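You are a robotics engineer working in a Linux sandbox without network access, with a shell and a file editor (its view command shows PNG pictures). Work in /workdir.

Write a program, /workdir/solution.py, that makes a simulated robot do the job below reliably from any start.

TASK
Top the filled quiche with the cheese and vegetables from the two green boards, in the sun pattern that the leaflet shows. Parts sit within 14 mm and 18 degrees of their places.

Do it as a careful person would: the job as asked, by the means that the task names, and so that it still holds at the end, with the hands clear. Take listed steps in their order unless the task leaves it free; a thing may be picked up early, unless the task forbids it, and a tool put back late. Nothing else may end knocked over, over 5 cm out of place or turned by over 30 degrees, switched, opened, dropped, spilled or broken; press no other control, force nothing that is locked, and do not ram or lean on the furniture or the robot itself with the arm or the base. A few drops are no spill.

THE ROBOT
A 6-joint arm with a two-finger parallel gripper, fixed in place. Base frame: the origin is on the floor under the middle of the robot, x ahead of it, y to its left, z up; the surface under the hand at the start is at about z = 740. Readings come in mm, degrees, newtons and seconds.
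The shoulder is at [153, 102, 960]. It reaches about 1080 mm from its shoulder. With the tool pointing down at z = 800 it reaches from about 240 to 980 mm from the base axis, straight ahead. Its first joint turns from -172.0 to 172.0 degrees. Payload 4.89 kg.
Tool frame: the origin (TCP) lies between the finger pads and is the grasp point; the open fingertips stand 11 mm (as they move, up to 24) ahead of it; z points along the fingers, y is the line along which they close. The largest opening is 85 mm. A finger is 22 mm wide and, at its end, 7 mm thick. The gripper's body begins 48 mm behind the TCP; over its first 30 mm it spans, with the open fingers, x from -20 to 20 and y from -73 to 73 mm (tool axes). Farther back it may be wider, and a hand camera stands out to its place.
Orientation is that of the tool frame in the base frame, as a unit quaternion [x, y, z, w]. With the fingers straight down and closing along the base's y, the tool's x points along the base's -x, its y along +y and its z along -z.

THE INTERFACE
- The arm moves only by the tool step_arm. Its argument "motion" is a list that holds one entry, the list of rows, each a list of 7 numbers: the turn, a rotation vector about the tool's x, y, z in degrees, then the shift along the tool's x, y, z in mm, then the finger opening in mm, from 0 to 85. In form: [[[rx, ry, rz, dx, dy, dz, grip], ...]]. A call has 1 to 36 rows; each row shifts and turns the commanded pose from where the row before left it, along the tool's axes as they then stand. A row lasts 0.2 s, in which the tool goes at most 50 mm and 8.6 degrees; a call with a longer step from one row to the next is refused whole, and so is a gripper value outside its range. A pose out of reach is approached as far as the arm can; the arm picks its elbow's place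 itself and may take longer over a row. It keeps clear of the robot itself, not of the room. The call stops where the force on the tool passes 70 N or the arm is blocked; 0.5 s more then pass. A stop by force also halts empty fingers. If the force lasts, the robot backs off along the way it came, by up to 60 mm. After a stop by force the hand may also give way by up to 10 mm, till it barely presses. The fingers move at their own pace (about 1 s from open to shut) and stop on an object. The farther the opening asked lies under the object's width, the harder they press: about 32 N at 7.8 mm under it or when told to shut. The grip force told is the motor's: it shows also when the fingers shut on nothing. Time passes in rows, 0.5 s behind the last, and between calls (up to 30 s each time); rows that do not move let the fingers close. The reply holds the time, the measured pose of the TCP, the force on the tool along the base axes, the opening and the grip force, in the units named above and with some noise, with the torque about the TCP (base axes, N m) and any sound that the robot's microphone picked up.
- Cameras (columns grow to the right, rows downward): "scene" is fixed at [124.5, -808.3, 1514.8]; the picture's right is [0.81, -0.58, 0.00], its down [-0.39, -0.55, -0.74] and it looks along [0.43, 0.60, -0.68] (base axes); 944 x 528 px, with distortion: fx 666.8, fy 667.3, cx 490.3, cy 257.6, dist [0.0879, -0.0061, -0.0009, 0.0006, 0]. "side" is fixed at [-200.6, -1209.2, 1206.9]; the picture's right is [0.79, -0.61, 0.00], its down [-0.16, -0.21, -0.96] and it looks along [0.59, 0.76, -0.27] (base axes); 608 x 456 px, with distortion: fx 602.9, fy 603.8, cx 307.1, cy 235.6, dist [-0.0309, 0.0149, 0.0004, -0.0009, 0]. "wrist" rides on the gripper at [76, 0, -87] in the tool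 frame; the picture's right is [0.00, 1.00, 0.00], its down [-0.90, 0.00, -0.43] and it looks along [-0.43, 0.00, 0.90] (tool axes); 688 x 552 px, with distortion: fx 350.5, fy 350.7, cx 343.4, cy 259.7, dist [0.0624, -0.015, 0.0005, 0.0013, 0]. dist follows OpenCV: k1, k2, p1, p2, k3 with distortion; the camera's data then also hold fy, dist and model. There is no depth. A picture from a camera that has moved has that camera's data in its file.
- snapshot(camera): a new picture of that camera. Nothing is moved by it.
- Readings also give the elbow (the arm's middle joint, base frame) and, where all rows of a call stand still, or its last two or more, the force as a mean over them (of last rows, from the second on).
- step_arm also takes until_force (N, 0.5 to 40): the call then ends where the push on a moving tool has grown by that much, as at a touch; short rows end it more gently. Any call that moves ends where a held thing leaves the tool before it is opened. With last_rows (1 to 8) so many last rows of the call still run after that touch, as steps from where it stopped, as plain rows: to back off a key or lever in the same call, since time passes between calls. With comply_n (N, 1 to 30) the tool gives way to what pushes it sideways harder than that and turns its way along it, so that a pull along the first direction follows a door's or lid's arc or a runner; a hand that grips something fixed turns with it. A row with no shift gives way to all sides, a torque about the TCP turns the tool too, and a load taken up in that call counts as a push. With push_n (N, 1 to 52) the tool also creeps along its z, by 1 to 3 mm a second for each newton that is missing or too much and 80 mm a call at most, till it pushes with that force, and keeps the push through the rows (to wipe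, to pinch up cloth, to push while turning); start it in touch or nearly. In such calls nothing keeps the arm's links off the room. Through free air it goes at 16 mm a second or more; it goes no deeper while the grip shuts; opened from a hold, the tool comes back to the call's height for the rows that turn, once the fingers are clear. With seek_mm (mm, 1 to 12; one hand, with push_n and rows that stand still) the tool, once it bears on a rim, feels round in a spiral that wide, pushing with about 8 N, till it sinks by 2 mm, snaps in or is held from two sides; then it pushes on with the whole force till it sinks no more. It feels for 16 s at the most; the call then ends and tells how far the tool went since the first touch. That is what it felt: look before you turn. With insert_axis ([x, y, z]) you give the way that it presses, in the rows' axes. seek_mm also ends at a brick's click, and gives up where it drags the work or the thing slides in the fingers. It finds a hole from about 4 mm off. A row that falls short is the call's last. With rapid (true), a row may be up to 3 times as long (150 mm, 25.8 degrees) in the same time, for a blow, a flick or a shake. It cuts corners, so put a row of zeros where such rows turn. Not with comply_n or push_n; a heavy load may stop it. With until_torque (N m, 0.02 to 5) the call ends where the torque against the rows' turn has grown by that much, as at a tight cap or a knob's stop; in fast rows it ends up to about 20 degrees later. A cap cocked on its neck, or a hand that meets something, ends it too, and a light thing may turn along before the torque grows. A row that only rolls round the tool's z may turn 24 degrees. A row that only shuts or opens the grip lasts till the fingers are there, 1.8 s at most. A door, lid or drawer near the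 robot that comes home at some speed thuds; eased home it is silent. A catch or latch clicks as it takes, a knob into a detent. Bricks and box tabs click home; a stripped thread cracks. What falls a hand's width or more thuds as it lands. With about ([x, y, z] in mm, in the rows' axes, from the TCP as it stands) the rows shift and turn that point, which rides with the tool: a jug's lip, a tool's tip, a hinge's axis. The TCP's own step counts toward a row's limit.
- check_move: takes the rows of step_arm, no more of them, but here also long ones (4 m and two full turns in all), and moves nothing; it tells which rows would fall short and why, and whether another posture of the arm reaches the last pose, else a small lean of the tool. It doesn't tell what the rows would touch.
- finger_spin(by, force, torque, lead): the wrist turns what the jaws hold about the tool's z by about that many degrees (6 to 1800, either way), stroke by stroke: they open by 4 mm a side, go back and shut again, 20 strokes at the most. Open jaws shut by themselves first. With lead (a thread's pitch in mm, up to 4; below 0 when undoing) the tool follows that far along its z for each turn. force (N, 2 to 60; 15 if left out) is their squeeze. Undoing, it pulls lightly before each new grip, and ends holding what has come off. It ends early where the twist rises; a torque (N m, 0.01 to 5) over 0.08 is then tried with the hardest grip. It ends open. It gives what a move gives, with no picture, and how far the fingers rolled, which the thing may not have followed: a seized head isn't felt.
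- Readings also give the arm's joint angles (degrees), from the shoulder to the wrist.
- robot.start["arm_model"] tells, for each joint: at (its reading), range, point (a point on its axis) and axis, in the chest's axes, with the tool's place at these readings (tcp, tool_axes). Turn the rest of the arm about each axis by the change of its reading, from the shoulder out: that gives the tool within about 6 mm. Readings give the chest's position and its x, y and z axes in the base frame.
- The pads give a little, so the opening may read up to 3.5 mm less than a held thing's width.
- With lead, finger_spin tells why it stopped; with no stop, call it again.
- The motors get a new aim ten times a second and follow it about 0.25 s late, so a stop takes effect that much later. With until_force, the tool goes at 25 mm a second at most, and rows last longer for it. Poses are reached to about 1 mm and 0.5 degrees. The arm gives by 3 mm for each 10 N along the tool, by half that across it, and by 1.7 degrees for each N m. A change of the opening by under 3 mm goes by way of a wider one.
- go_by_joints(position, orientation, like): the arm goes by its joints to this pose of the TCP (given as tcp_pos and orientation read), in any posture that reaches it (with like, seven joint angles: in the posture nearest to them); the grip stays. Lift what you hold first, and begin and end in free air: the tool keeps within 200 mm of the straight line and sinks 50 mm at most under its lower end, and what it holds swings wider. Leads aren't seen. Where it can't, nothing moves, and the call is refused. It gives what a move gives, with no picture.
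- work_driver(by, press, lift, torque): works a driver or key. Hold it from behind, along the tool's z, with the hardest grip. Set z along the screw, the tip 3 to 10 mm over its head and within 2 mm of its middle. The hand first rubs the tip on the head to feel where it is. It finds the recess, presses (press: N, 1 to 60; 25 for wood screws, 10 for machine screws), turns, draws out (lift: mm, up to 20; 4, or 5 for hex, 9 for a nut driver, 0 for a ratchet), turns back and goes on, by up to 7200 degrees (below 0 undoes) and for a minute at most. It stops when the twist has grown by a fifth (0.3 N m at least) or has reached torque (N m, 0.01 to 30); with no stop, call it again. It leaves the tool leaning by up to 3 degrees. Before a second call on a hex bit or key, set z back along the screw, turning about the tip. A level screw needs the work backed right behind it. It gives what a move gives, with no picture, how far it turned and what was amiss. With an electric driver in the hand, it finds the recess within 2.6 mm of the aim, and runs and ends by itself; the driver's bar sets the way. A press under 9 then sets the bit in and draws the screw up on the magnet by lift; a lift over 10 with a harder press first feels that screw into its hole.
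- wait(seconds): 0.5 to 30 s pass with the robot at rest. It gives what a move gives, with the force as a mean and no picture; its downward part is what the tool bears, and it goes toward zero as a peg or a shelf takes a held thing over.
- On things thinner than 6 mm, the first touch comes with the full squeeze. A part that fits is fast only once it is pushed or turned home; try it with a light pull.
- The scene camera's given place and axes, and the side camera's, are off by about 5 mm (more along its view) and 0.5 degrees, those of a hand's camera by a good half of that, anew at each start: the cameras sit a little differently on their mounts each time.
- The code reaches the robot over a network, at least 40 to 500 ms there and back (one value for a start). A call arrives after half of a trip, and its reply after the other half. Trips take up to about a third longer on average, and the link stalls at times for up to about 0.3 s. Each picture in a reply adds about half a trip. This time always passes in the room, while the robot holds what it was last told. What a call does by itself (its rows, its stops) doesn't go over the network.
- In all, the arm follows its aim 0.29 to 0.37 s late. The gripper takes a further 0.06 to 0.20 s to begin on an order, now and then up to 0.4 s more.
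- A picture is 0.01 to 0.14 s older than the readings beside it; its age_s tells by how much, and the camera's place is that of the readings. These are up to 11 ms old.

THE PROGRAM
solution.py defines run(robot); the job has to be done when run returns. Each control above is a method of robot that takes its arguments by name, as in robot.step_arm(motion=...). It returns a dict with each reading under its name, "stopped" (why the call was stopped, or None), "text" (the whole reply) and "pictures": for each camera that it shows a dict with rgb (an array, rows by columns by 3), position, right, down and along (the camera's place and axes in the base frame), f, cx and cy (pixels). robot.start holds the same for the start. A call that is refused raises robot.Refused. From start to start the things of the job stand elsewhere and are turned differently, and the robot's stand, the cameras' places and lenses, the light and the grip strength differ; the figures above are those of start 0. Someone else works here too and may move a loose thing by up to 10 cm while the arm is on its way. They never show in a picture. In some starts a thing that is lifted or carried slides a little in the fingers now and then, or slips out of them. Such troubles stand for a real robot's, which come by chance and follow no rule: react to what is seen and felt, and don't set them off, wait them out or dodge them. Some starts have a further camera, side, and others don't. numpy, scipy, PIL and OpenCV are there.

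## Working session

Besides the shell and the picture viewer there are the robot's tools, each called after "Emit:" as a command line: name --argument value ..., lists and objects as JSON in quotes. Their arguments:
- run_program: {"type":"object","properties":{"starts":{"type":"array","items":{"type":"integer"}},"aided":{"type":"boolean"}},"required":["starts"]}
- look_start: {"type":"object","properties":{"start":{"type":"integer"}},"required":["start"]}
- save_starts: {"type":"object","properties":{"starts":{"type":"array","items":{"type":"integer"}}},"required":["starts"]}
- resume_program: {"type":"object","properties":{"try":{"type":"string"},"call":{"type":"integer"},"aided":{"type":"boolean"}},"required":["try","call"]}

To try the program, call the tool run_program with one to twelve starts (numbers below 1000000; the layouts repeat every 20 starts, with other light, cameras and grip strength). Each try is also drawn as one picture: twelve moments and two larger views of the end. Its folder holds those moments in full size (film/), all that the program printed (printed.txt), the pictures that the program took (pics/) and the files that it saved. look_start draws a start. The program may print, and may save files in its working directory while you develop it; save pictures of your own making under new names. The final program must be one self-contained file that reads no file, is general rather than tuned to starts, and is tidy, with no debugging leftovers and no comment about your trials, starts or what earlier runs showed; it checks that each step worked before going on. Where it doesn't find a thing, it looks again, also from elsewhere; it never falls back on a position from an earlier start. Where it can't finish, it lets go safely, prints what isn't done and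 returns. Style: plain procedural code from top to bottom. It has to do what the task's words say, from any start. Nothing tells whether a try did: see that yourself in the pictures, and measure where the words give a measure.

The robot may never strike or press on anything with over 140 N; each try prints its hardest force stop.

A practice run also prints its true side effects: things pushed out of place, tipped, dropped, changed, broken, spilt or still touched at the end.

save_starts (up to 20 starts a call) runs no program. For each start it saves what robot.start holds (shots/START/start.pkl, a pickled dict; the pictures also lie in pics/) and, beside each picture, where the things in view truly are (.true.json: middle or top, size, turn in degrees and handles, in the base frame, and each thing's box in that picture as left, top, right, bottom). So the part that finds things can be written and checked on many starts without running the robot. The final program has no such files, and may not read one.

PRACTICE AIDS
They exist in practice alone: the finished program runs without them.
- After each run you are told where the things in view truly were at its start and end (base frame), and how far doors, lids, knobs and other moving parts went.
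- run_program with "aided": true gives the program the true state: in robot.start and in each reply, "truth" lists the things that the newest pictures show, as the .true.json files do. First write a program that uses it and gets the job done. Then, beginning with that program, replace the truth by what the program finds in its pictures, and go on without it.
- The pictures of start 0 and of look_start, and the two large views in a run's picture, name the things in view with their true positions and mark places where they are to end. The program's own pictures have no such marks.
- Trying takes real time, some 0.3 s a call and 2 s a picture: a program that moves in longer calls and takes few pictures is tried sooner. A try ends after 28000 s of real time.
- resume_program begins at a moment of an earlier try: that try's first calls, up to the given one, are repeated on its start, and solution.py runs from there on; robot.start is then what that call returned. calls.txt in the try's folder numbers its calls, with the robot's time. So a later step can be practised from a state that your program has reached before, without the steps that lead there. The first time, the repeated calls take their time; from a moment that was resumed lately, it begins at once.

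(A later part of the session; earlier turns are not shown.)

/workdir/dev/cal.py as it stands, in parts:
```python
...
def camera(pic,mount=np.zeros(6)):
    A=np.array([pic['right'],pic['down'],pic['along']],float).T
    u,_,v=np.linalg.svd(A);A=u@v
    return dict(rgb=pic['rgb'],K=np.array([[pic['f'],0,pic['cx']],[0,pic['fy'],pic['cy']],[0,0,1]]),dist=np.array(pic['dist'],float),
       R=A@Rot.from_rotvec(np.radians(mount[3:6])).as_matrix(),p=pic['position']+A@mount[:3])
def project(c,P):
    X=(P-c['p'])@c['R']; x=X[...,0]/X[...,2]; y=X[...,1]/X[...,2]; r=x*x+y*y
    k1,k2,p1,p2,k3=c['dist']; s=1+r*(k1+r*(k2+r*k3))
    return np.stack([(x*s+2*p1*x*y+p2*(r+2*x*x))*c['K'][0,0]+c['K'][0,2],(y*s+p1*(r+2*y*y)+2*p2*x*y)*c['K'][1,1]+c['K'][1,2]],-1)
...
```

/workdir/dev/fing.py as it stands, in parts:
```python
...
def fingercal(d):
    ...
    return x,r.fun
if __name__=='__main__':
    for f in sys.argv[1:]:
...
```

Emit:
run_program --starts '[20,22,23,24,25,26,27,28,30,31]' --aided true

```text
start 20: the program ran to its end; ended at 113 s after 107 calls; force stops 0; side effects: none; picture: runs/006_start20/film.png
truly, at the start (base frame, mm): filled quiche middle [637.0, -112.0, 754.0], turned -86.0 degrees; aubergine slice middle [626.0, 123.0, 754.0], turned -61.0 degrees; goat cheese slice middle [771.0, -348.0, 750.0], turned -102.0 degrees; courgette slice middle [677.0, -469.0, 754.0], turned 171.0 degrees; thick tomato slice middle [604.0, 358.0, 744.0], turned 149.0 degrees; yellow pepper strip middle [442.0, -354.0, 750.0], turned 177.0 degrees; black olive ring middle [802.0, -408.0, 744.0], turned 95.0 degrees; thick tomato slice middle [463.0, 275.0, 753.0], turned -72.0 degrees; yellow pepper strip middle [635.0, -307.0, 753.0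], turned 137.0 degrees; black olive ring middle [436.0, -135.0, 744.0], turned -40.0 degrees; thick tomato slice middle [604.0, 216.0, 753.0], turned 10.0 degrees; yellow pepper strip middle [444.0, -466.0, 751.0], turned 35.0 degrees; black olive ring middle [470.0, -308.0, 753.0], turned 35.0 degrees; thick tomato slice middle [474.0, 155.0, 753.0], turned 48.0 degrees; yellow pepper strip middle [618.0, -577.0, 744.0], turned -25.0 degrees; black olive ring middle [714.0, -409.0, 753.0], turned -128.0 degrees
truly, at the end (base frame, mm): filled quiche middle [637.0, -112.0, 754.0], turned -86.0 degrees; aubergine slice middle [626.0, 123.0, 754.0], turned -61.0 degrees; goat cheese slice middle [771.0, -348.0, 750.0], turned -102.0 degrees; courgette slice middle [677.0, -469.0, 754.0], turned 171.0 degrees; thick tomato slice middle [604.0, 358.0, 744.0], turned 149.0 degrees; yellow pepper strip middle [442.0, -354.0, 750.0], turned 177.0 degrees; black olive ring middle [802.0, -408.0, 744.0], turned 95.0 degrees; thick tomato slice middle [463.0, 275.0, 753.0], turned -72.0 degrees; yellow pepper strip middle [635.0, -307.0, 753.0], turned 137.0 degrees; black olive ring middle [436.0, -135.0, 744.0], turned -40.0 degrees; thick tomato slice middle [604.0, 216.0, 753.0], turned 10.0 degrees; yellow pepper strip middle [444.0, -466.0, 751.0], turned 35.0 degrees; black olive ring middle [470.0, -308.0, 753.0], turned 35.0 degrees; thick tomato slice middle [474.0, 155.0, 753.0], turned 48.0 degrees; yellow pepper strip middle [618.0, -577.0, 744.0], turned -25.0 degrees; black olive ring middle [714.0, -409.0, 753.0], turned -128.0 degrees

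start 22: the program ran to its end; ended at 118 s after 107 calls; force stops 1, the hardest at 83 N; side effects: none; picture: runs/006_start22/film.png
truly, at the start (base frame, mm): filled quiche middle [687.0, -60.0, 754.0], turned -95.0 degrees; aubergine slice middle [618.0, 476.0, 745.0], turned 173.0 degrees; goat cheese slice middle [764.0, -340.0, 754.0], turned -180.0 degrees; courgette slice middle [471.0, -227.0, 745.0], turned 117.0 degrees; thick tomato slice middle [520.0, 215.0, 753.0], turned -166.0 degrees; yellow pepper strip middle [493.0, -165.0, 744.0], turned 40.0 degrees; black olive ring middle [781.0, -421.0, 753.0], turned 144.0 degrees; thick tomato slice middle [695.0, 124.0, 753.0], turned 160.0 degrees; yellow pepper strip middle [494.0, -102.0, 744.0], turned 18.0 degrees; black olive ring middle [802.0, -226.0, 753.0], turned -122.0 degrees; thick tomato slice middle [511.0, 135.0, 753.0], turned 1.0 degrees; yellow pepper strip middle [494.0, 23.0, 744.0], turned 149.0 degrees; black olive ring middle [606.0, -471.0, 744.0], turned -24.0 degrees; thick tomato slice middle [781.0, 423.0, 744.0], turned -128.0 degrees; yellow pepper strip middle [569.0, -545.0, 744.0], turned -46.0 degrees; black olive ring middle [920.0, -289.0, 744.0], turned -27.0 degrees
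truly, at the end (base frame, mm): filled quiche middle [687.0, -60.0, 754.0], turned -95.0 degrees; aubergine slice middle [618.0, 476.0, 745.0], turned 173.0 degrees; goat cheese slice middle [764.0, -340.0, 754.0], turned -180.0 degrees; courgette slice middle [471.0, -227.0, 745.0], turned 117.0 degrees; thick tomato slice middle [520.0, 215.0, 753.0], turned -166.0 degrees; yellow pepper strip middle [493.0, -165.0, 744.0], turned 40.0 degrees; black olive ring middle [781.0, -421.0, 753.0], turned 144.0 degrees; thick tomato slice middle [695.0, 124.0, 753.0], turned 160.0 degrees; yellow pepper strip middle [494.0, -102.0, 744.0], turned 18.0 degrees; black olive ring middle [802.0, -226.0, 753.0], turned -122.0 degrees; thick tomato slice middle [511.0, 135.0, 753.0], turned 1.0 degrees; yellow pepper strip middle [494.0, 23.0, 744.0], turned 149.0 degrees; black olive ring middle [606.0, -471.0, 744.0], turned -24.0 degrees; thick tomato slice middle [781.0, 423.0, 744.0], turned -128.0 degrees; yellow pepper strip middle [569.0, -545.0, 744.0], turned -46.0 degrees; black olive ring middle [920.0, -289.0, 744.0], turned -27.0 degrees

start 23: the program ran to its end; ended at 139 s after 107 calls; force stops 0; side effects: none; picture: runs/006_start23/film.png
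truly, at the start (base frame, mm): filled quiche middle [626.0, 0.0, 754.0], turned -90.0 degrees; aubergine slice middle [426.0, 315.0, 745.0], turned -70.0 degrees; goat cheese slice middle [717.0, -468.0, 745.0], turned -20.0 degrees; courgette slice middle [615.0, -308.0, 754.0], turned -54.0 degrees; thick tomato slice middle [591.0, 451.0, 744.0], turned 174.0 degrees; yellow pepper strip middle [536.0, -378.0, 750.0], turned 60.0 degrees; black olive ring middle [794.0, -390.0, 744.0], turned -122.0 degrees; thick tomato slice middle [451.0, 48.0, 744.0], turned -135.0 degrees; yellow pepper strip middle [792.0, -52.0, 744.0], turned 97.0 degrees; black olive ring middle [441.0, -54.0, 744.0], turned 38.0 degrees; thick tomato slice middle [669.0, 209.0, 753.0], turned -14.0 degrees; yellow pepper strip middle [715.0, -164.0, 753.0], turned 166.0 degrees; black olive ring middle [695.0, -294.0, 753.0], turned 109.0 degrees; thick tomato slice middle [829.0, 303.0, 744.0], turned -156.0 degrees; yellow pepper strip middle [521.0, -194.0, 753.0], turned -100.0 degrees; black olive ring middle [691.0, -238.0, 753.0], turned 117.0 degrees
truly, at the end (base frame, mm): filled quiche middle [626.0, 0.0, 754.0], turned -90.0 degrees; aubergine slice middle [426.0, 315.0, 745.0], turned -70.0 degrees; goat cheese slice middle [717.0, -468.0, 745.0], turned -20.0 degrees; courgette slice middle [615.0, -308.0, 754.0], turned -54.0 degrees; thick tomato slice middle [591.0, 451.0, 744.0], turned 174.0 degrees; yellow pepper strip middle [536.0, -378.0, 750.0], turned 60.0 degrees; black olive ring middle [794.0, -390.0, 744.0], turned -122.0 degrees; thick tomato slice middle [451.0, 48.0, 744.0], turned -135.0 degrees; yellow pepper strip middle [792.0, -52.0, 744.0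], turned 97.0 degrees; black olive ring middle [441.0, -54.0, 744.0], turned 38.0 degrees; thick tomato slice middle [669.0, 209.0, 753.0], turned -14.0 degrees; yellow pepper strip middle [715.0, -164.0, 753.0], turned 166.0 degrees; black olive ring middle [695.0, -294.0, 753.0], turned 109.0 degrees; thick tomato slice middle [829.0, 303.0, 744.0], turned -156.0 degrees; yellow pepper strip middle [521.0, -194.0, 753.0], turned -100.0 degrees; black olive ring middle [691.0, -238.0, 753.0], turned 117.0 degrees

start 24: the program ran to its end; ended at 159 s after 107 calls; force stops 0; side effects: none; picture: runs/006_start24/film.png
truly, at the start (base frame, mm): filled quiche middle [776.0, 0.0, 754.0], turned -90.0 degrees; aubergine slice middle [896.0, 245.0, 754.0], turned -67.0 degrees; goat cheese slice middle [733.0, -417.0, 745.0], turned 39.0 degrees; courgette slice middle [1016.0, -305.0, 745.0], turned 159.0 degrees; thick tomato slice middle [679.0, 370.0, 753.0], turned 36.0 degrees; yellow pepper strip middle [666.0, -199.0, 753.0], turned 81.0 degrees; black olive ring middle [669.0, -492.0, 744.0], turned 112.0 degrees; thick tomato slice middle [601.0, 81.0, 744.0], turned 118.0 degrees; yellow pepper strip middle [601.0, -87.0, 744.0], turned 22.0 degrees; black olive ring middle [732.0, -242.0, 753.0], turned 59.0 degrees; thick tomato slice middle [759.0, 319.0, 753.0], turned 7.0 degrees; yellow pepper strip middle [590.0, -35.0, 744.0], turned -17.0 degrees; black olive ring middle [930.0, -171.0, 744.0], turned -161.0 degrees; thick tomato slice middle [610.0, 187.0, 753.0], turned 60.0 degrees; yellow pepper strip middle [846.0, -168.0, 753.0], turned 175.0 degrees; black olive ring middle [853.0, -372.0, 753.0], turned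 17.0 degrees
truly, at the end (base frame, mm): filled quiche middle [776.0, 0.0, 754.0], turned -90.0 degrees; aubergine slice middle [896.0, 245.0, 754.0], turned -67.0 degrees; goat cheese slice middle [733.0, -417.0, 745.0], turned 39.0 degrees; courgette slice middle [1016.0, -305.0, 745.0], turned 159.0 degrees; thick tomato slice middle [679.0, 370.0, 753.0], turned 36.0 degrees; yellow pepper strip middle [666.0, -199.0, 753.0], turned 81.0 degrees; black olive ring middle [669.0, -492.0, 744.0], turned 112.0 degrees; thick tomato slice middle [601.0, 81.0, 744.0], turned 118.0 degrees; yellow pepper strip middle [601.0, -87.0, 744.0], turned 22.0 degrees; black olive ring middle [732.0, -242.0, 753.0], turned 59.0 degrees; thick tomato slice middle [759.0, 319.0, 753.0], turned 7.0 degrees; yellow pepper strip middle [590.0, -35.0, 744.0], turned -17.0 degrees; black olive ring middle [930.0, -171.0, 744.0], turned -161.0 degrees; thick tomato slice middle [610.0, 187.0, 753.0], turned 60.0 degrees; yellow pepper strip middle [846.0, -168.0, 753.0], turned 175.0 degrees; black olive ring middle [853.0, -372.0, 753.0], turned 17.0 degrees

start 25: the program ran to its end; ended at 128 s after 107 calls; force stops 0; side effects: none; picture: runs/006_start25/film.png
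truly, at the start (base frame, mm): filled quiche middle [749.0, -43.0, 754.0], turned -87.0 degrees; aubergine slice middle [834.0, 186.0, 754.0], turned -36.0 degrees; goat cheese slice middle [969.0, -354.0, 745.0], turned 142.0 degrees; courgette slice middle [689.0, -309.0, 754.0], turned 161.0 degrees; thick tomato slice middle [660.0, 168.0, 753.0], turned 113.0 degrees; yellow pepper strip middle [817.0, -441.0, 744.0], turned -6.0 degrees; black olive ring middle [841.0, -251.0, 753.0], turned 42.0 degrees; thick tomato slice middle [752.0, 392.0, 744.0], turned 147.0 degrees; yellow pepper strip middle [749.0, -432.0, 751.0], turned 152.0 degrees; black olive ring middle [676.0, -532.0, 744.0], turned 164.0 degrees; thick tomato slice middle [534.0, 290.0, 750.0], turned 137.0 degrees; yellow pepper strip middle [544.0, -471.0, 744.0], turned -130.0 degrees; black olive ring middle [853.0, -198.0, 744.0], turned 179.0 degrees; thick tomato slice middle [535.0, -73.0, 744.0], turned 114.0 degrees; yellow pepper strip middle [691.0, -227.0, 753.0], turned -38.0 degrees; black olive ring middle [529.0, -261.0, 744.0], turned -166.0 degrees
truly, at the end (base frame, mm): filled quiche middle [749.0, -43.0, 754.0], turned -87.0 degrees; aubergine slice middle [834.0, 186.0, 754.0], turned -36.0 degrees; goat cheese slice middle [969.0, -354.0, 745.0], turned 142.0 degrees; courgette slice middle [689.0, -309.0, 754.0], turned 161.0 degrees; thick tomato slice middle [660.0, 168.0, 753.0], turned 113.0 degrees; yellow pepper strip middle [817.0, -441.0, 744.0], turned -6.0 degrees; black olive ring middle [841.0, -251.0, 753.0], turned 42.0 degrees; thick tomato slice middle [752.0, 392.0, 744.0], turned 147.0 degrees; yellow pepper strip middle [749.0, -432.0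, 751.0], turned 152.0 degrees; black olive ring middle [676.0, -532.0, 744.0], turned 164.0 degrees; thick tomato slice middle [534.0, 290.0, 750.0], turned 137.0 degrees; yellow pepper strip middle [544.0, -471.0, 744.0], turned -130.0 degrees; thick tomato slice middle [535.0, -73.0, 744.0], turned 114.0 degrees; yellow pepper strip middle [691.0, -227.0, 753.0], turned -38.0 degrees; black olive ring middle [529.0, -261.0, 744.0], turned -166.0 degrees; thick tomato slice middle [567.0, 159.0, 753.0], turned 164.0 degrees

start 26: the program ran to its end; ended at 117 s after 107 calls; force stops 0; side effects: none; picture: runs/006_start26/film.png
truly, at the start (base frame, mm): filled quiche middle [726.0, -100.0, 754.0], turned -90.0 degrees; aubergine slice middle [660.0, 375.0, 745.0], turned 30.0 degrees; goat cheese slice middle [965.0, -447.0, 745.0], turned 150.0 degrees; courgette slice middle [620.0, -478.0, 753.0], turned -175.0 degrees; thick tomato slice middle [675.0, 80.0, 753.0], turned -151.0 degrees; yellow pepper strip middle [807.0, -271.0, 753.0], turned 163.0 degrees; black olive ring middle [532.0, -368.0, 744.0], turned -73.0 degrees; thick tomato slice middle [726.0, 216.0, 753.0], turned 1.0 degrees; yellow pepper strip middle [858.0, -574.0, 744.0], turned -54.0 degrees; black olive ring middle [723.0, -464.0, 753.0], turned 150.0 degrees; thick tomato slice middle [872.0, 357.0, 744.0], turned -153.0 degrees; yellow pepper strip middle [892.0, -296.0, 744.0], turned -111.0 degrees; black olive ring middle [884.0, -230.0, 744.0], turned -25.0 degrees; thick tomato slice middle [541.0, -90.0, 744.0], turned -97.0 degrees; yellow pepper strip middle [818.0, -454.0, 753.0], turned -74.0 degrees; black olive ring middle [636.0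, -252.0, 744.0], turned -100.0 degrees
truly, at the end (base frame, mm): filled quiche middle [726.0, -100.0, 754.0], turned -90.0 degrees; aubergine slice middle [660.0, 375.0, 745.0], turned 30.0 degrees; goat cheese slice middle [965.0, -447.0, 745.0], turned 150.0 degrees; courgette slice middle [620.0, -478.0, 753.0], turned -175.0 degrees; thick tomato slice middle [675.0, 80.0, 753.0], turned -151.0 degrees; yellow pepper strip middle [807.0, -271.0, 753.0], turned 163.0 degrees; black olive ring middle [532.0, -368.0, 744.0], turned -73.0 degrees; thick tomato slice middle [726.0, 216.0, 753.0], turned 1.0 degrees; yellow pepper strip middle [858.0, -574.0, 744.0], turned -54.0 degrees; black olive ring middle [723.0, -464.0, 753.0], turned 150.0 degrees; thick tomato slice middle [872.0, 357.0, 744.0], turned -153.0 degrees; yellow pepper strip middle [892.0, -296.0, 744.0], turned -111.0 degrees; black olive ring middle [884.0, -230.0, 744.0], turned -25.0 degrees; thick tomato slice middle [541.0, -90.0, 744.0], turned -97.0 degrees; yellow pepper strip middle [818.0, -454.0, 753.0], turned -74.0 degrees; black olive ring middle [636.0, -252.0, 744.0], turned -100.0 degrees

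start 27: the program ran to its end; ended at 100 s after 107 calls; force stops 0; side effects: none; picture: runs/006_start27/film.png
truly, at the start (base frame, mm): filled quiche middle [744.0, -94.0, 754.0], turned -92.0 degrees; aubergine slice middle [680.0, 104.0, 754.0], turned 68.0 degrees; goat cheese slice middle [588.0, -264.0, 754.0], turned 21.0 degrees; courgette slice middle [621.0, -372.0, 754.0], turned -98.0 degrees; thick tomato slice middle [595.0, 293.0, 750.0], turned 172.0 degrees; yellow pepper strip middle [1023.0, -428.0, 744.0], turned -125.0 degrees; black olive ring middle [571.0, -323.0, 753.0], turned 142.0 degrees; thick tomato slice middle [555.0, 142.0, 753.0], turned 167.0 degrees; yellow pepper strip middle [798.0, -467.0, 753.0], turned -21.0 degrees; black olive ring middle [905.0, -351.0, 744.0], turned -161.0 degrees; thick tomato slice middle [907.0, 343.0, 744.0], turned -33.0 degrees; yellow pepper strip middle [533.0, -190.0, 744.0], turned 72.0 degrees; black olive ring middle [676.0, -519.0, 744.0], turned -43.0 degrees; thick tomato slice middle [563.0, -63.0, 744.0], turned -64.0 degrees; yellow pepper strip middle [843.0, -570.0, 744.0], turned -11.0 degrees; black olive ring middle [704.0, -307.0, 753.0], turned -120.0 degrees
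truly, at the end (base frame, mm): filled quiche middle [744.0, -94.0, 754.0], turned -92.0 degrees; aubergine slice middle [680.0, 104.0, 754.0], turned 68.0 degrees; goat cheese slice middle [588.0, -264.0, 754.0], turned 21.0 degrees; courgette slice middle [621.0, -372.0, 754.0], turned -98.0 degrees; thick tomato slice middle [595.0, 293.0, 750.0], turned 172.0 degrees; yellow pepper strip middle [1023.0, -428.0, 744.0], turned -125.0 degrees; black olive ring middle [571.0, -323.0, 753.0], turned 142.0 degrees; thick tomato slice middle [555.0, 142.0, 753.0], turned 167.0 degrees; yellow pepper strip middle [798.0, -467.0, 753.0], turned -21.0 degrees; black olive ring middle [905.0, -351.0, 744.0], turned -161.0 degrees; thick tomato slice middle [907.0, 343.0, 744.0], turned -33.0 degrees; yellow pepper strip middle [533.0, -190.0, 744.0], turned 72.0 degrees; black olive ring middle [676.0, -519.0, 744.0], turned -43.0 degrees; thick tomato slice middle [563.0, -63.0, 744.0], turned -64.0 degrees; yellow pepper strip middle [843.0, -570.0, 744.0], turned -11.0 degrees; black olive ring middle [704.0, -307.0, 753.0], turned -120.0 degrees

start 28: the program ran to its end; ended at 158 s after 107 calls; force stops 0; side effects: none; picture: runs/006_start28/film.png
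truly, at the start (base frame, mm): filled quiche middle [759.0, -105.0, 754.0], turned -89.0 degrees; aubergine slice middle [835.0, 120.0, 754.0], turned -12.0 degrees; goat cheese slice middle [498.0, -404.0, 745.0], turned 71.0 degrees; courgette slice middle [774.0, -580.0, 745.0], turned -176.0 degrees; thick tomato slice middle [697.0, 102.0, 753.0], turned -91.0 degrees; yellow pepper strip middle [901.0, -588.0, 744.0], turned -44.0 degrees; black olive ring middle [839.0, -381.0, 753.0], turned 167.0 degrees; thick tomato slice middle [609.0, 84.0, 753.0], turned 137.0 degrees; yellow pepper strip middle [646.0, -419.0, 753.0], turned 6.0 degrees; black olive ring middle [660.0, -529.0, 744.0], turned -114.0 degrees; thick tomato slice middle [526.0, 210.0, 749.0], turned -101.0 degrees; yellow pepper strip middle [996.0, -381.0, 744.0], turned 39.0 degrees; black olive ring middle [550.0, -515.0, 744.0], turned -75.0 degrees; thick tomato slice middle [944.0, 197.0, 744.0], turned 3.0 degrees; yellow pepper strip middle [564.0, -466.0, 753.0], turned 15.0 degrees; black olive ring middle [826.0, -522.0, 744.0], turned 120.0 degrees
truly, at the end (base frame, mm): filled quiche middle [759.0, -105.0, 754.0], turned -89.0 degrees; aubergine slice middle [835.0, 120.0, 754.0], turned -12.0 degrees; goat cheese slice middle [498.0, -404.0, 745.0], turned 71.0 degrees; courgette slice middle [774.0, -580.0, 745.0], turned -176.0 degrees; thick tomato slice middle [697.0, 102.0, 753.0], turned -91.0 degrees; yellow pepper strip middle [901.0, -588.0, 744.0], turned -44.0 degrees; black olive ring middle [839.0, -381.0, 753.0], turned 167.0 degrees; thick tomato slice middle [609.0, 84.0, 753.0], turned 137.0 degrees; yellow pepper strip middle [646.0, -419.0,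 753.0], turned 6.0 degrees; black olive ring middle [660.0, -529.0, 744.0], turned -114.0 degrees; thick tomato slice middle [526.0, 210.0, 749.0], turned -101.0 degrees; yellow pepper strip middle [996.0, -381.0, 744.0], turned 39.0 degrees; black olive ring middle [550.0, -515.0, 744.0], turned -75.0 degrees; thick tomato slice middle [944.0, 197.0, 744.0], turned 3.0 degrees; yellow pepper strip middle [564.0, -466.0, 753.0], turned 15.0 degrees; black olive ring middle [826.0, -522.0, 744.0], turned 120.0 degrees

start 30: the program ran to its end; ended at 114 s after 107 calls; force stops 0; side effects: none; picture: runs/006_start30/film.png
truly, at the start (base frame, mm): filled quiche middle [626.0, 0.0, 754.0], turned -90.0 degrees; aubergine slice middle [436.0, 61.0, 745.0], turned -96.0 degrees; goat cheese slice middle [712.0, -173.0, 754.0], turned 40.0 degrees; courgette slice middle [857.0, -294.0, 745.0], turned 114.0 degrees; thick tomato slice middle [497.0, 338.0, 753.0], turned -72.0 degrees; yellow pepper strip middle [421.0, -307.0, 744.0], turned -75.0 degrees; black olive ring middle [649.0, -355.0, 753.0], turned 79.0 degrees; thick tomato slice middle [450.0, -53.0, 744.0], turned -37.0 degrees; yellow pepper strip middle [518.0, -204.0, 753.0], turned 80.0 degrees; black olive ring middle [631.0, -400.0, 744.0], turned 148.0 degrees; thick tomato slice middle [617.0, 383.0, 750.0], turned -143.0 degrees; yellow pepper strip middle [808.0, -124.0, 744.0], turned 105.0 degrees; black olive ring middle [797.0, 29.0, 744.0], turned -83.0 degrees; thick tomato slice middle [516.0, 203.0, 753.0], turned -159.0 degrees; yellow pepper strip middle [436.0, -161.0, 749.0], turned 134.0 degrees; black olive ring middle [620.0, -513.0, 744.0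], turned 109.0 degrees
truly, at the end (base frame, mm): filled quiche middle [626.0, 0.0, 754.0], turned -90.0 degrees; aubergine slice middle [436.0, 61.0, 745.0], turned -96.0 degrees; goat cheese slice middle [712.0, -173.0, 754.0], turned 40.0 degrees; courgette slice middle [857.0, -294.0, 745.0], turned 114.0 degrees; thick tomato slice middle [497.0, 338.0, 753.0], turned -72.0 degrees; yellow pepper strip middle [421.0, -307.0, 744.0], turned -75.0 degrees; black olive ring middle [649.0, -355.0, 753.0], turned 79.0 degrees; thick tomato slice middle [450.0, -53.0, 744.0], turned -37.0 degrees; yellow pepper strip middle [518.0, -204.0, 753.0], turned 80.0 degrees; black olive ring middle [631.0, -400.0, 744.0], turned 148.0 degrees; thick tomato slice middle [617.0, 383.0, 750.0], turned -143.0 degrees; yellow pepper strip middle [808.0, -124.0, 744.0], turned 105.0 degrees; black olive ring middle [797.0, 29.0, 744.0], turned -83.0 degrees; thick tomato slice middle [516.0, 203.0, 753.0], turned -159.0 degrees; yellow pepper strip middle [436.0, -161.0, 749.0], turned 134.0 degrees; black olive ring middle [620.0, -513.0, 744.0], turned 109.0 degrees

start 31: the program ran to its end; ended at 109 s after 107 calls; force stops 0; side effects: none; picture: runs/006_start31/film.png
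truly, at the start (base frame, mm): filled quiche middle [676.0, -150.0, 754.0], turned -90.0 degrees; aubergine slice middle [789.0, 81.0, 754.0], turned 37.0 degrees; goat cheese slice middle [849.0, -117.0, 745.0], turned -9.0 degrees; courgette slice middle [546.0, -375.0, 754.0], turned 151.0 degrees; thick tomato slice middle [522.0, 148.0, 753.0], turned 163.0 degrees; yellow pepper strip middle [854.0, -400.0, 744.0], turned 68.0 degrees; black olive ring middle [568.0, -439.0, 753.0], turned 151.0 degrees; thick tomato slice middle [492.0, -36.0, 744.0], turned -168.0 degrees; yellow pepper strip middle [619.0, -499.0, 753.0], turned -116.0 degrees; black olive ring middle [507.0, -526.0, 749.0], turned -31.0 degrees; thick tomato slice middle [814.0, 342.0, 744.0], turned -72.0 degrees; yellow pepper strip middle [512.0, -442.0, 753.0], turned 36.0 degrees; black olive ring middle [563.0, -560.0, 744.0], turned 8.0 degrees; thick tomato slice middle [559.0, 52.0, 753.0], turned -71.0 degrees; yellow pepper strip middle [501.0, -208.0, 744.0], turned 54.0 degrees; black olive ring middle [615.0, -310.0, 749.0], turned 24.0 degrees
truly, at the end (base frame, mm): filled quiche middle [676.0, -150.0, 754.0], turned -90.0 degrees; aubergine slice middle [789.0, 81.0, 754.0], turned 37.0 degrees; goat cheese slice middle [849.0, -117.0, 745.0], turned -9.0 degrees; courgette slice middle [546.0, -375.0, 754.0], turned 151.0 degrees; thick tomato slice middle [522.0, 148.0, 753.0], turned 163.0 degrees; yellow pepper strip middle [854.0, -400.0, 744.0], turned 68.0 degrees; black olive ring middle [568.0, -439.0, 753.0], turned 151.0 degrees; thick tomato slice middle [492.0, -36.0, 744.0], turned -168.0 degrees; yellow pepper strip middle [619.0, -499.0, 753.0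], turned -116.0 degrees; black olive ring middle [507.0, -526.0, 749.0], turned -31.0 degrees; thick tomato slice middle [814.0, 342.0, 744.0], turned -72.0 degrees; yellow pepper strip middle [512.0, -442.0, 753.0], turned 36.0 degrees; black olive ring middle [563.0, -560.0, 744.0], turned 8.0 degrees; thick tomato slice middle [559.0, 52.0, 753.0], turned -71.0 degrees; yellow pepper strip middle [501.0, -208.0, 744.0], turned 54.0 degrees; black olive ring middle [615.0, -310.0, 749.0], turned 24.0 degrees
```

```bash
cd /workdir; grep -n -i -B1 -A1 "stop" runs/006_start22/calls.txt | cut -c1-250 | head -12; head -24 runs/006_start22/calls.txt | tail -8 | cut -c1-160; python3 - <<'EOF'
import sys,glob; sys.path.insert(0,'dev')
from cal2 import *
for n in ['sv0','sv5','p00_0','p00_1','p00_2','p01_0']:
    d=pickle.load(open(f'runs/006_start22/{n}.pkl','rb')); print(n,d['tcp'])
rows=[]
for run in ['006_start22','006_start27','006_start28','006_start31']:
    T=pickle.load(open(f'runs/{run}/T.pkl','rb')); q=np.array(T[0]['centre'])
    X,Y=np.meshgrid(np.arange(-350,560,2.),np.arange(760,-760,-2.)); P=np.stack([X+q[0],Y+q[1],0*X+740],-1)
    out=np.zeros(X.shape+(3,),np.uint8); best=np.full(X.shape,1e9)
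    for k in range(6):
        c=camera(pickle.load(open(f'runs/{run}/sv{k}.pkl','rb'))['pic']); uv=project(c,P).astype(np.float32); u,v=uv[...,0],uv[...,1]
        ok=(u>0)&(u<687)&(v>0)&((v<305)|((abs(u-343)<120)&(v<470))); d=np.where(ok,np.linalg.norm(P-c['p'],axis=-1),1e9)
        m=d<best; best[m]=d[m]; out[m]=cv2.remap(c['rgb'],u,v,1)[m]
    rows.append(out[...,::-1])
cv2.imwrite('v/a.png',cv2.resize(np.hstack(rows),None,fx=.85,fy=.85,interpolation=cv2.INTER_AREA))
EOF
```

```text
17 26.0 s step_arm
18 29.1 s step_arm
19 29.3 s snapshot
20 31.5 s step_arm
21 31.6 s snapshot
22 34.0 s step_arm
23 34.1 s snapshot
24 36.1 s step_arm
sv0 [558.0, 319.5, 1049.3]
sv5 [747.7, 317.3, 1050.3]
p00_0 [703.5, 440.9, 828.3]
p00_1 [619.8, 531.5, 835.1]
p00_2 [638.0, 445.5, 818.5]
p01_0 [876.9, 337.4, 826.8]
```

View /workdir/v/a.png

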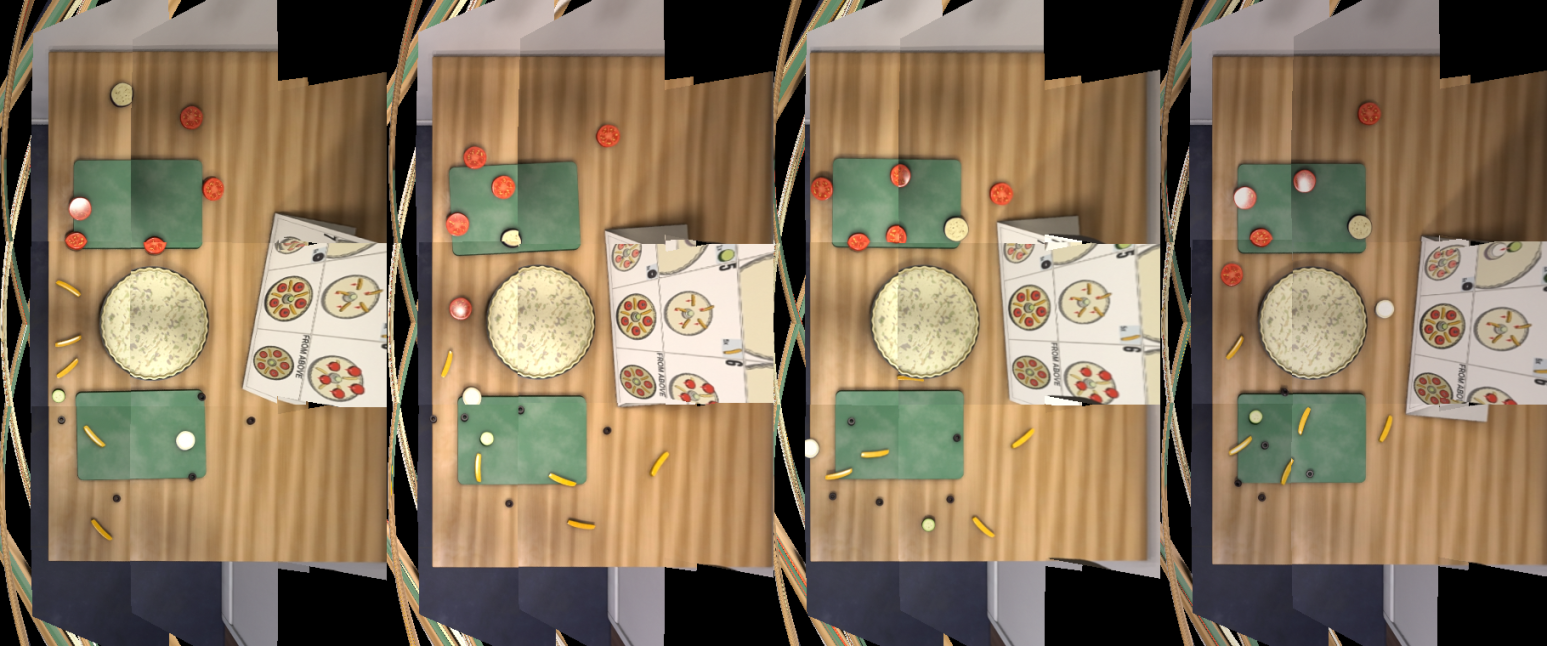

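```bash
cd /workdir
cat > dev/stats.py <<'EOF'
import sys,glob,os; sys.path.insert(0,'dev')
from cal2 import *
from fing import fingercal
import collections
def feats(rgb):
    L=np.log(rgb.astype(np.float32)+6); return np.stack([L[...,0]-L[...,1],L[...,1]-L[...,2],L.mean(-1)],-1)
def wood(pic):
    F=feats(pic['rgb'][:300]).reshape(-1,3); m=(F[:,0]>.12)&(F[:,0]<.5)&(F[:,1]>.15)&(F[:,1]<.8)&(F[:,2]>4.2)
    return np.median(F[m],0) if m.sum()>5000 else np.full(3,np.nan)
S_=collections.defaultdict(list)
for run in sorted(glob.glob('runs/00[46]_*')):
    T=pickle.load(open(f'{run}/T.pkl','rb'))
    W=np.array([wood(pickle.load(open(f'{run}/sv{k}.pkl','rb'))['pic']) for k in range(6)]); w=np.median(W,0)
    mount=fingercal(pickle.load(open(f'{run}/cal0.pkl' if '004' in run else f'{run}/fingers.pkl','rb')))[0]
    WW=[]
    for i,t in enumerate(sorted(T,key=lambda t:-t['centre'][1])):
        for j in range(3):
            f=f'{run}/p{i:02d}_{j}.pkl'
            if not os.path.exists(f): continue
            pic=pickle.load(open(f,'rb'))['pic']; c=camera(pic,mount); F=feats(cv2.GaussianBlur(pic['rgb'],(0,0),1))-w; WW.append(wood(pic)-w)
            k=t['name'].split()[-2]; a=np.linspace(0,6.28,24,endpoint=False); U=np.c_[np.cos(a),np.sin(a),0*a]; C=np.array(t['centre'])
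            def samp(P):
                uv=project(c,P).round().astype(int); ok=(uv[:,0]>0)&(uv[:,0]<688)&(uv[:,1]>0)&(uv[:,1]<300); return F[uv[ok,1],uv[ok,0]]
            if t['tilt']: continue
            if k=='pepper':
                y=np.radians(t['yaw']); P=C+np.linspace(-25,25,24)[:,None]*[np.cos(y),np.sin(y),0]
            else: P=C+[0,0,t['size'][2]/2]+U*(t['size'][0]/2*(.72 if k=='olive' else .75))
            S_[k].append(samp(P))
            if k=='olive': S_['board' if C[2]>750 else 'wood'].append(samp(C-[0,0,4]+U*14))
    print(run[5:],w.round(2),np.nanstd(WW,0).round(2),np.nanmean(WW,0).round(2),mount[:3].round(1))
    if '006' in run:
        pic=pickle.load(open(f'{run}/quiche.pkl','rb'))['pic']; c=camera(pic,mount); F=feats(pic['rgb'])-w; C=np.array(T[0]['centre'])+[0,0,8]
        S_['filling'].append(samp(np.vstack([C+U*r for r in (20,40,60,80,100)])))
for k,v in S_.items():
    v=np.vstack(v); print(k.ljust(10),*[np.percentile(v[:,i],[1,10,50,90,99]).round(2) for i in range(3)])
EOF
python3 dev/stats.py
```

```text
004_start1 [0.2  0.34 4.91] [0.02 0.03 0.15] [ 0.   -0.   -0.13] [-1.9 -0.2  5.2]
004_start18 [0.25 0.34 5.05] [0.02 0.03 0.14] [ 0.   -0.01 -0.07] [ 3.1 -1.1 -0.3]
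004_start9 [0.24 0.34 4.91] [0.02 0.04 0.14] [ 0.01  0.   -0.09] [-3.3 -0.1  4.8]
006_start20 [0.25 0.34 4.9 ] [0.02 0.04 0.15] [ 0.   -0.01 -0.07] [-2.8  2.  -5.6]
006_start22 [0.22 0.35 4.93] [0.02 0.03 0.13] [ 0.01 -0.   -0.12] [-0.5 -3.5 -1.3]
006_start23 [0.22 0.33 4.96] [0.02 0.04 0.13] [ 0.   -0.01 -0.05] [-4.   0.1 -7.7]
006_start24 [0.23 0.34 4.89] [0.02 0.04 0.12] [ 0.01 -0.   -0.06] [-2.9 -1.  -0. ]
006_start25 [0.2  0.31 4.84] [0.02 0.03 0.13] [ 0.   -0.01 -0.03] [-0.7 -3.6  1.3]
006_start26 [0.22 0.32 4.87] [0.02 0.04 0.16] [ 0.   -0.01 -0.09] [-0.8 -3.8  3.7]
006_start27 [0.24 0.34 5.02] [0.02 0.03 0.15] [ 0.   -0.01 -0.1 ] [-2.6 -4.4 -0.3]
006_start28 [0.22 0.35 4.99] [0.02 0.03 0.11] [-0.   -0.02 -0.05] [-3.3  2.1  0.4]
006_start30 [0.21 0.35 4.84] [0.02 0.03 0.14] [ 0.01 -0.01 -0.11] [-0.5 -3.9 -2.5]
006_start31 [0.24 0.31 4.82] [0.02 0.04 0.11] [-0.   -0.02 -0.04] [ 0.  -0.2 -3.5]
tomato     [0.12 0.45 0.71 0.85 0.93] [-0.1  -0.04  0.09  0.26  0.4 ] [-1.   -0.76 -0.49 -0.2   0.07]
aubergine  [-0.17 -0.15 -0.14 -0.12 -0.11] [-0.07 -0.05 -0.01  0.02  0.04] [-0.28 -0.12  0.09  0.32  0.49]
pepper     [-0.21 -0.02  0.08  0.12  0.15] [-0.29  0.82  1.53  2.67  3.06] [-1.12 -0.87 -0.33  0.04  0.58]
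olive      [-0.49 -0.24 -0.07  0.02  0.06] [-0.41 -0.38 -0.31 -0.06  0.03] [-1.69 -1.26 -0.8  -0.13  0.31]
wood       [-0.08 -0.03  0.    0.04  0.06] [-0.18 -0.1  -0.02  0.05  0.1 ] [-1.   -0.5  -0.13  0.09  0.28]
board      [-0.58 -0.54 -0.47 -0.14  0.03] [-0.22 -0.19 -0.12 -0.07  0.07] [-1.09 -0.71 -0.38 -0.16  0.03]
cheese     [-0.25 -0.21 -0.19 -0.16 -0.14] [-0.34 -0.3  -0.26 -0.15 -0.11] [-0.08  0.23  0.45  0.57  0.71]
courgette  [-0.35 -0.3  -0.25 -0.22 -0.11] [-0.26 -0.11  0.03  0.19  0.24] [-0.35 -0.04  0.24  0.41  0.52]
filling    [-0.23 -0.19 -0.17 -0.16 -0.14] [-0.2  -0.15 -0.12 -0.06 -0.01] [-0.03  0.1   0.29  0.47  0.56]
```

```bash
cd /workdir; python3 - <<'EOF'
import sys,glob; sys.path.insert(0,'dev')
from cal2 import *
tiles=[]
C=np.array([775,-408,753.]); y=np.radians(-96); ex=np.array([np.cos(y),np.sin(y),0]); ey=np.array([-ex[1],ex[0],0])
for f in sorted(glob.glob('runs/005_start1/pep*.pkl')):
    c=camera(pickle.load(open(f,'rb'))['pic'],np.r_[-1.7,0,5.3,0,0,0]); v=c['p']-C; v/=np.linalg.norm(v)
    u=ex-v*(v@ex); u/=np.linalg.norm(u); w=np.cross(v,u)
    X,Y=np.meshgrid(np.arange(-38,38,.2),np.arange(14,-14,-.2)); uv=project(c,C+X[...,None]*u+Y[...,None]*w).astype(np.float32)
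    t=cv2.remap(c['rgb'],uv[...,0],uv[...,1],cv2.INTER_CUBIC)[...,::-1].copy(); cv2.putText(t,'%.2f %.2f %.2f'%(v@ex,v@ey,v[2]),(3,12),0,.45,(255,255,255)); tiles.append(t)
tiles=tiles[:16]
cv2.imwrite('v/a.png',np.vstack([np.hstack(tiles[k:k+4]) for k in range(0,len(tiles),4)]))
EOF
```

```text
(no output)
```

View /workdir/v/a.png

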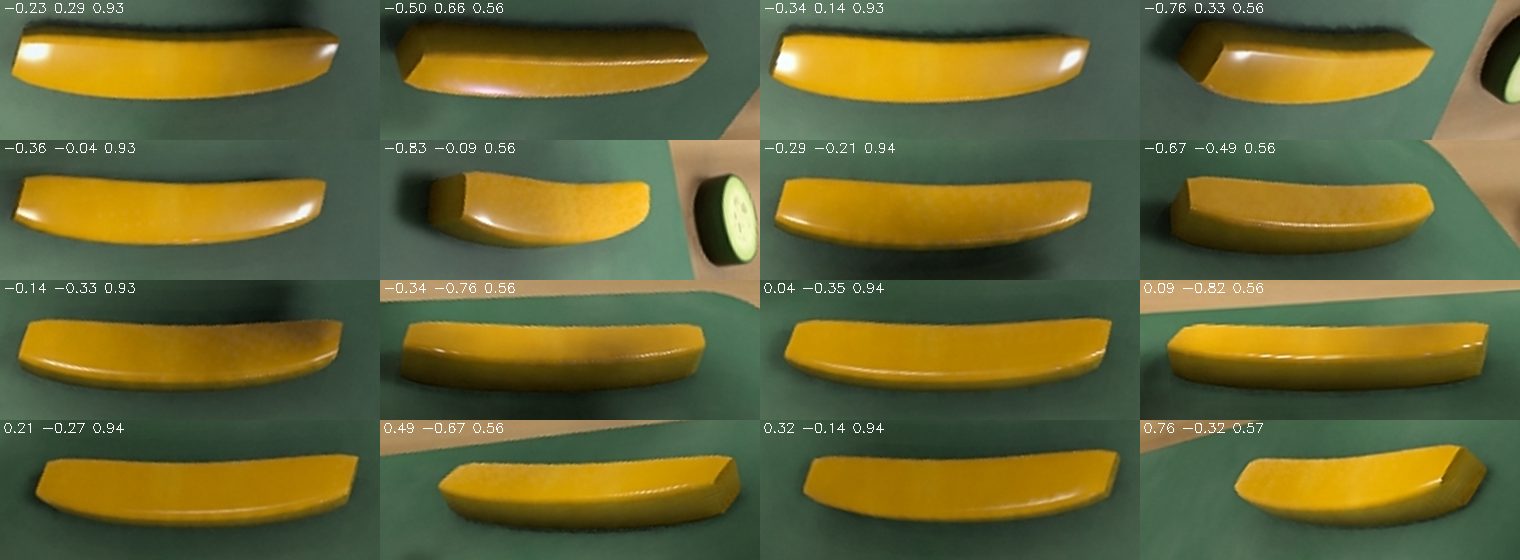

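```bash
cd /workdir; cat > dev/shape.py <<'EOF'
import sys,glob,os; sys.path.insert(0,'dev')
from cal2 import *
from fing import fingercal
from scipy import ndimage as ni
def feats(rgb):
    L=np.log(cv2.GaussianBlur(rgb.astype(np.float32),(0,0),.6)+6); return np.stack([L[...,0]-L[...,1],L[...,1]-L[...,2],L.mean(-1)],-1)
def wood(pic):
    F=feats(pic['rgb'][:300]).reshape(-1,3); m=(F[:,0]>.12)&(F[:,0]<.5)&(F[:,1]>.15)&(F[:,1]<.8)&(F[:,2]>4.2)
    return np.median(F[m],0)
def ramp(x,a,b): return np.clip((x-a)/(b-a),0,1)
def unit(v): return v/np.linalg.norm(v,axis=-1,keepdims=True)
def strip(x):
    L,y0,bow,w0,kw,nw,z0,curl,h0,kh,nh,p,ang,bow4,curl4,shear,aw,ah=x
    def surf(s,t):
        w=w0*(1-kw*abs(s)**nw+aw*s); h=h0*(1-kh*abs(s)**nh+ah*s); q=p/(p-1)
        a,b=np.cos(t),np.sin(t); N=(abs(a)**q+abs(b)**q)**(1/q)
        u=w*np.sign(a)*(abs(a)/N)**(q-1); v=h*np.sign(b)*(abs(b)/N)**(q-1)
        return np.stack([L*s-ang*s*u,y0+bow*s*s+bow4*s**4+u+shear*v,z0+curl*s*s+curl4*s**4+v],-1)
    s,t=np.meshgrid(np.linspace(-1,1,25),np.arange(.03,6.3,2*np.pi/48)[:48])
    P=surf(s,t); N=unit(np.cross(surf(s,t+.01)-surf(s,t-.01),surf(s+.01,t)-surf(s-.01,t)))
    Ps=[P.reshape(-1,3)];Ns=[N.reshape(-1,3)]
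    for i,sg in ((0,-1),(-1,1)):
        for e in np.radians([20,40,55,70,80,88]):
            Ps.append(P[:,i]); Ns.append(unit(N[:,i]*np.cos(e)+np.sin(e)*unit(np.array([sg,ang,0]))))
    return np.vstack(Ps),np.vstack(Ns)
def edges(P,N,c,m,reach):
    sel=np.nonzero(abs((unit(P-c['p'])*N).sum(1))<.06)[0]; P=P[sel];N=N[sel]
    t=np.arange(-reach-1,reach+1.01,.2); uv=project(c,P[:,None]+t[:,None]*N[:,None])
    prof=ni.map_coordinates(m,[uv[...,1],uv[...,0]],order=1); g=-ni.gaussian_filter1d(prof,2.5,axis=1,order=1)
    k=g.argmax(1); ok=(uv[...,1].max(1)<480)&(g.max(1)>.04)
    return sel[ok],(P+t[k][:,None]*N)[ok],N[ok]
if __name__=='__main__':
    sets=[]
    def mem(pic,w):
        F=feats(pic['rgb'])-w; return ramp(F[...,1]-abs(F[...,0]-.05)*.5,0.1,.8)
    w=wood(pickle.load(open('runs/004_start1/sv1.pkl','rb'))['pic'])
    V=[]
    for f in sorted(glob.glob('runs/005_start1/pep*.pkl')):
        pic=pickle.load(open(f,'rb'))['pic']; V.append((camera(pic,np.r_[-1.7,0.3,5.5,0,0,0]),mem(pic,w)))
    R0=Rot.from_euler('z',-96,degrees=True).as_matrix(); C=np.array([775,-408,753.5])
    x=np.array([31.5,-1,3.5,5.5,.3,3,0,0,4.4,.2,3,5,.2,0,0,0,0,0]); off=np.zeros((len(V),3)); yaw=0
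    for reach in (4,2.5,1.5,1.5,1.5):
        P,N=strip(x); R=R0@Rot.from_rotvec([0,0,yaw]).as_matrix(); E=[edges(P@R.T+C+off[i],N@R.T,c,m,reach) for i,(c,m) in enumerate(V)]
        def res(y):
            P=strip(y[:18])[0]@(R0@Rot.from_rotvec([0,0,y[18]]).as_matrix()).T+C; o=y[19:].reshape(-1,3)
            return np.concatenate([((P[s]+o[i]-e)*n).sum(1) for i,(s,e,n) in enumerate(E)]+[(o-o.mean(0)*[1,1,0]).ravel()*3,o.mean(0)*.3,[(y[5]-3)*.1,(y[10]-3)*.1,(y[11]-5)*.1]])
        r=least_squares(res,np.r_[x,yaw,off.ravel()],loss='soft_l1',f_scale=.2,max_nfev=15); x=r.x[:18]; yaw=r.x[18]; off=r.x[19:].reshape(-1,3)
        print(dict(zip('L,y0,bow,w0,kw,nw,z0,curl,h0,kh,nh,p,ang,bow4,curl4,shear,aw,ah'.split(','),x.round(2).tolist())),np.degrees(yaw).round(1),off.mean(0).round(1),off.std(0).round(2),r.fun.std().round(3)) if reach==1.5 else 0
    P=strip(x)[0][:1200].reshape(48,25,3); print(np.c_[P[...,0].mean(0),P[...,1].min(0),P[...,1].max(0),P[...,2].min(0),P[...,2].max(0)][::2].round(1))
EOF
python3 dev/shape.py
```

```text
{'L': 31.73, 'y0': -0.02, 'bow': 2.24, 'w0': 6.1, 'kw': 0.53, 'nw': 4.82, 'z0': -2.29, 'curl': -0.03, 'h0': 5.1, 'kh': 0.3, 'nh': 21.97, 'p': 3.22, 'ang': 0.27, 'bow4': 1.7, 'curl4': -0.03, 'shear': 0.01, 'aw': -0.09, 'ah': 0.03} 1.4 [0.  0.7 0. ] [0.5  0.43 0.19] 0.479
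{'L': 31.86, 'y0': -0.04, 'bow': 2.24, 'w0': 6.08, 'kw': 0.54, 'nw': 4.91, 'z0': -2.39, 'curl': 0.15, 'h0': 4.93, 'kh': 0.32, 'nh': 23.2, 'p': 3.51, 'ang': 0.26, 'bow4': 1.76, 'curl4': -0.28, 'shear': 0.01, 'aw': -0.08, 'ah': 0.03} 1.3 [0.  0.6 0. ] [0.52 0.39 0.22] 0.469
{'L': 31.93, 'y0': -0.03, 'bow': 2.16, 'w0': 6.08, 'kw': 0.56, 'nw': 4.97, 'z0': -2.38, 'curl': 0.04, 'h0': 4.95, 'kh': 0.33, 'nh': 22.34, 'p': 3.49, 'ang': 0.25, 'bow4': 1.88, 'curl4': -0.18, 'shear': 0.01, 'aw': -0.08, 'ah': 0.04} 1.3 [0.  0.6 0. ] [0.53 0.4  0.22] 0.464
[[-31.9   0.8   7.2  -5.6   0.6]
 [-26.6  -2.7   7.5  -7.2   2.3]
 [-21.3  -4.7   7.3  -7.2   2.4]
 [-16.   -5.6   6.8  -7.2   2.5]
 [-10.6  -6.    6.5  -7.3   2.5]
 [ -5.3  -6.1   6.2  -7.3   2.5]
 [  0.   -6.1   6.   -7.3   2.6]
 [  5.3  -6.    6.   -7.3   2.6]
 [ 10.6  -5.7   6.1  -7.4   2.6]
 [ 16.   -5.1   6.3  -7.4   2.6]
 [ 21.3  -4.    6.6  -7.5   2.7]
 [ 26.6  -1.9   6.7  -7.5   2.6]
 [ 31.9   1.8   6.2  -6.    1. ]]
```

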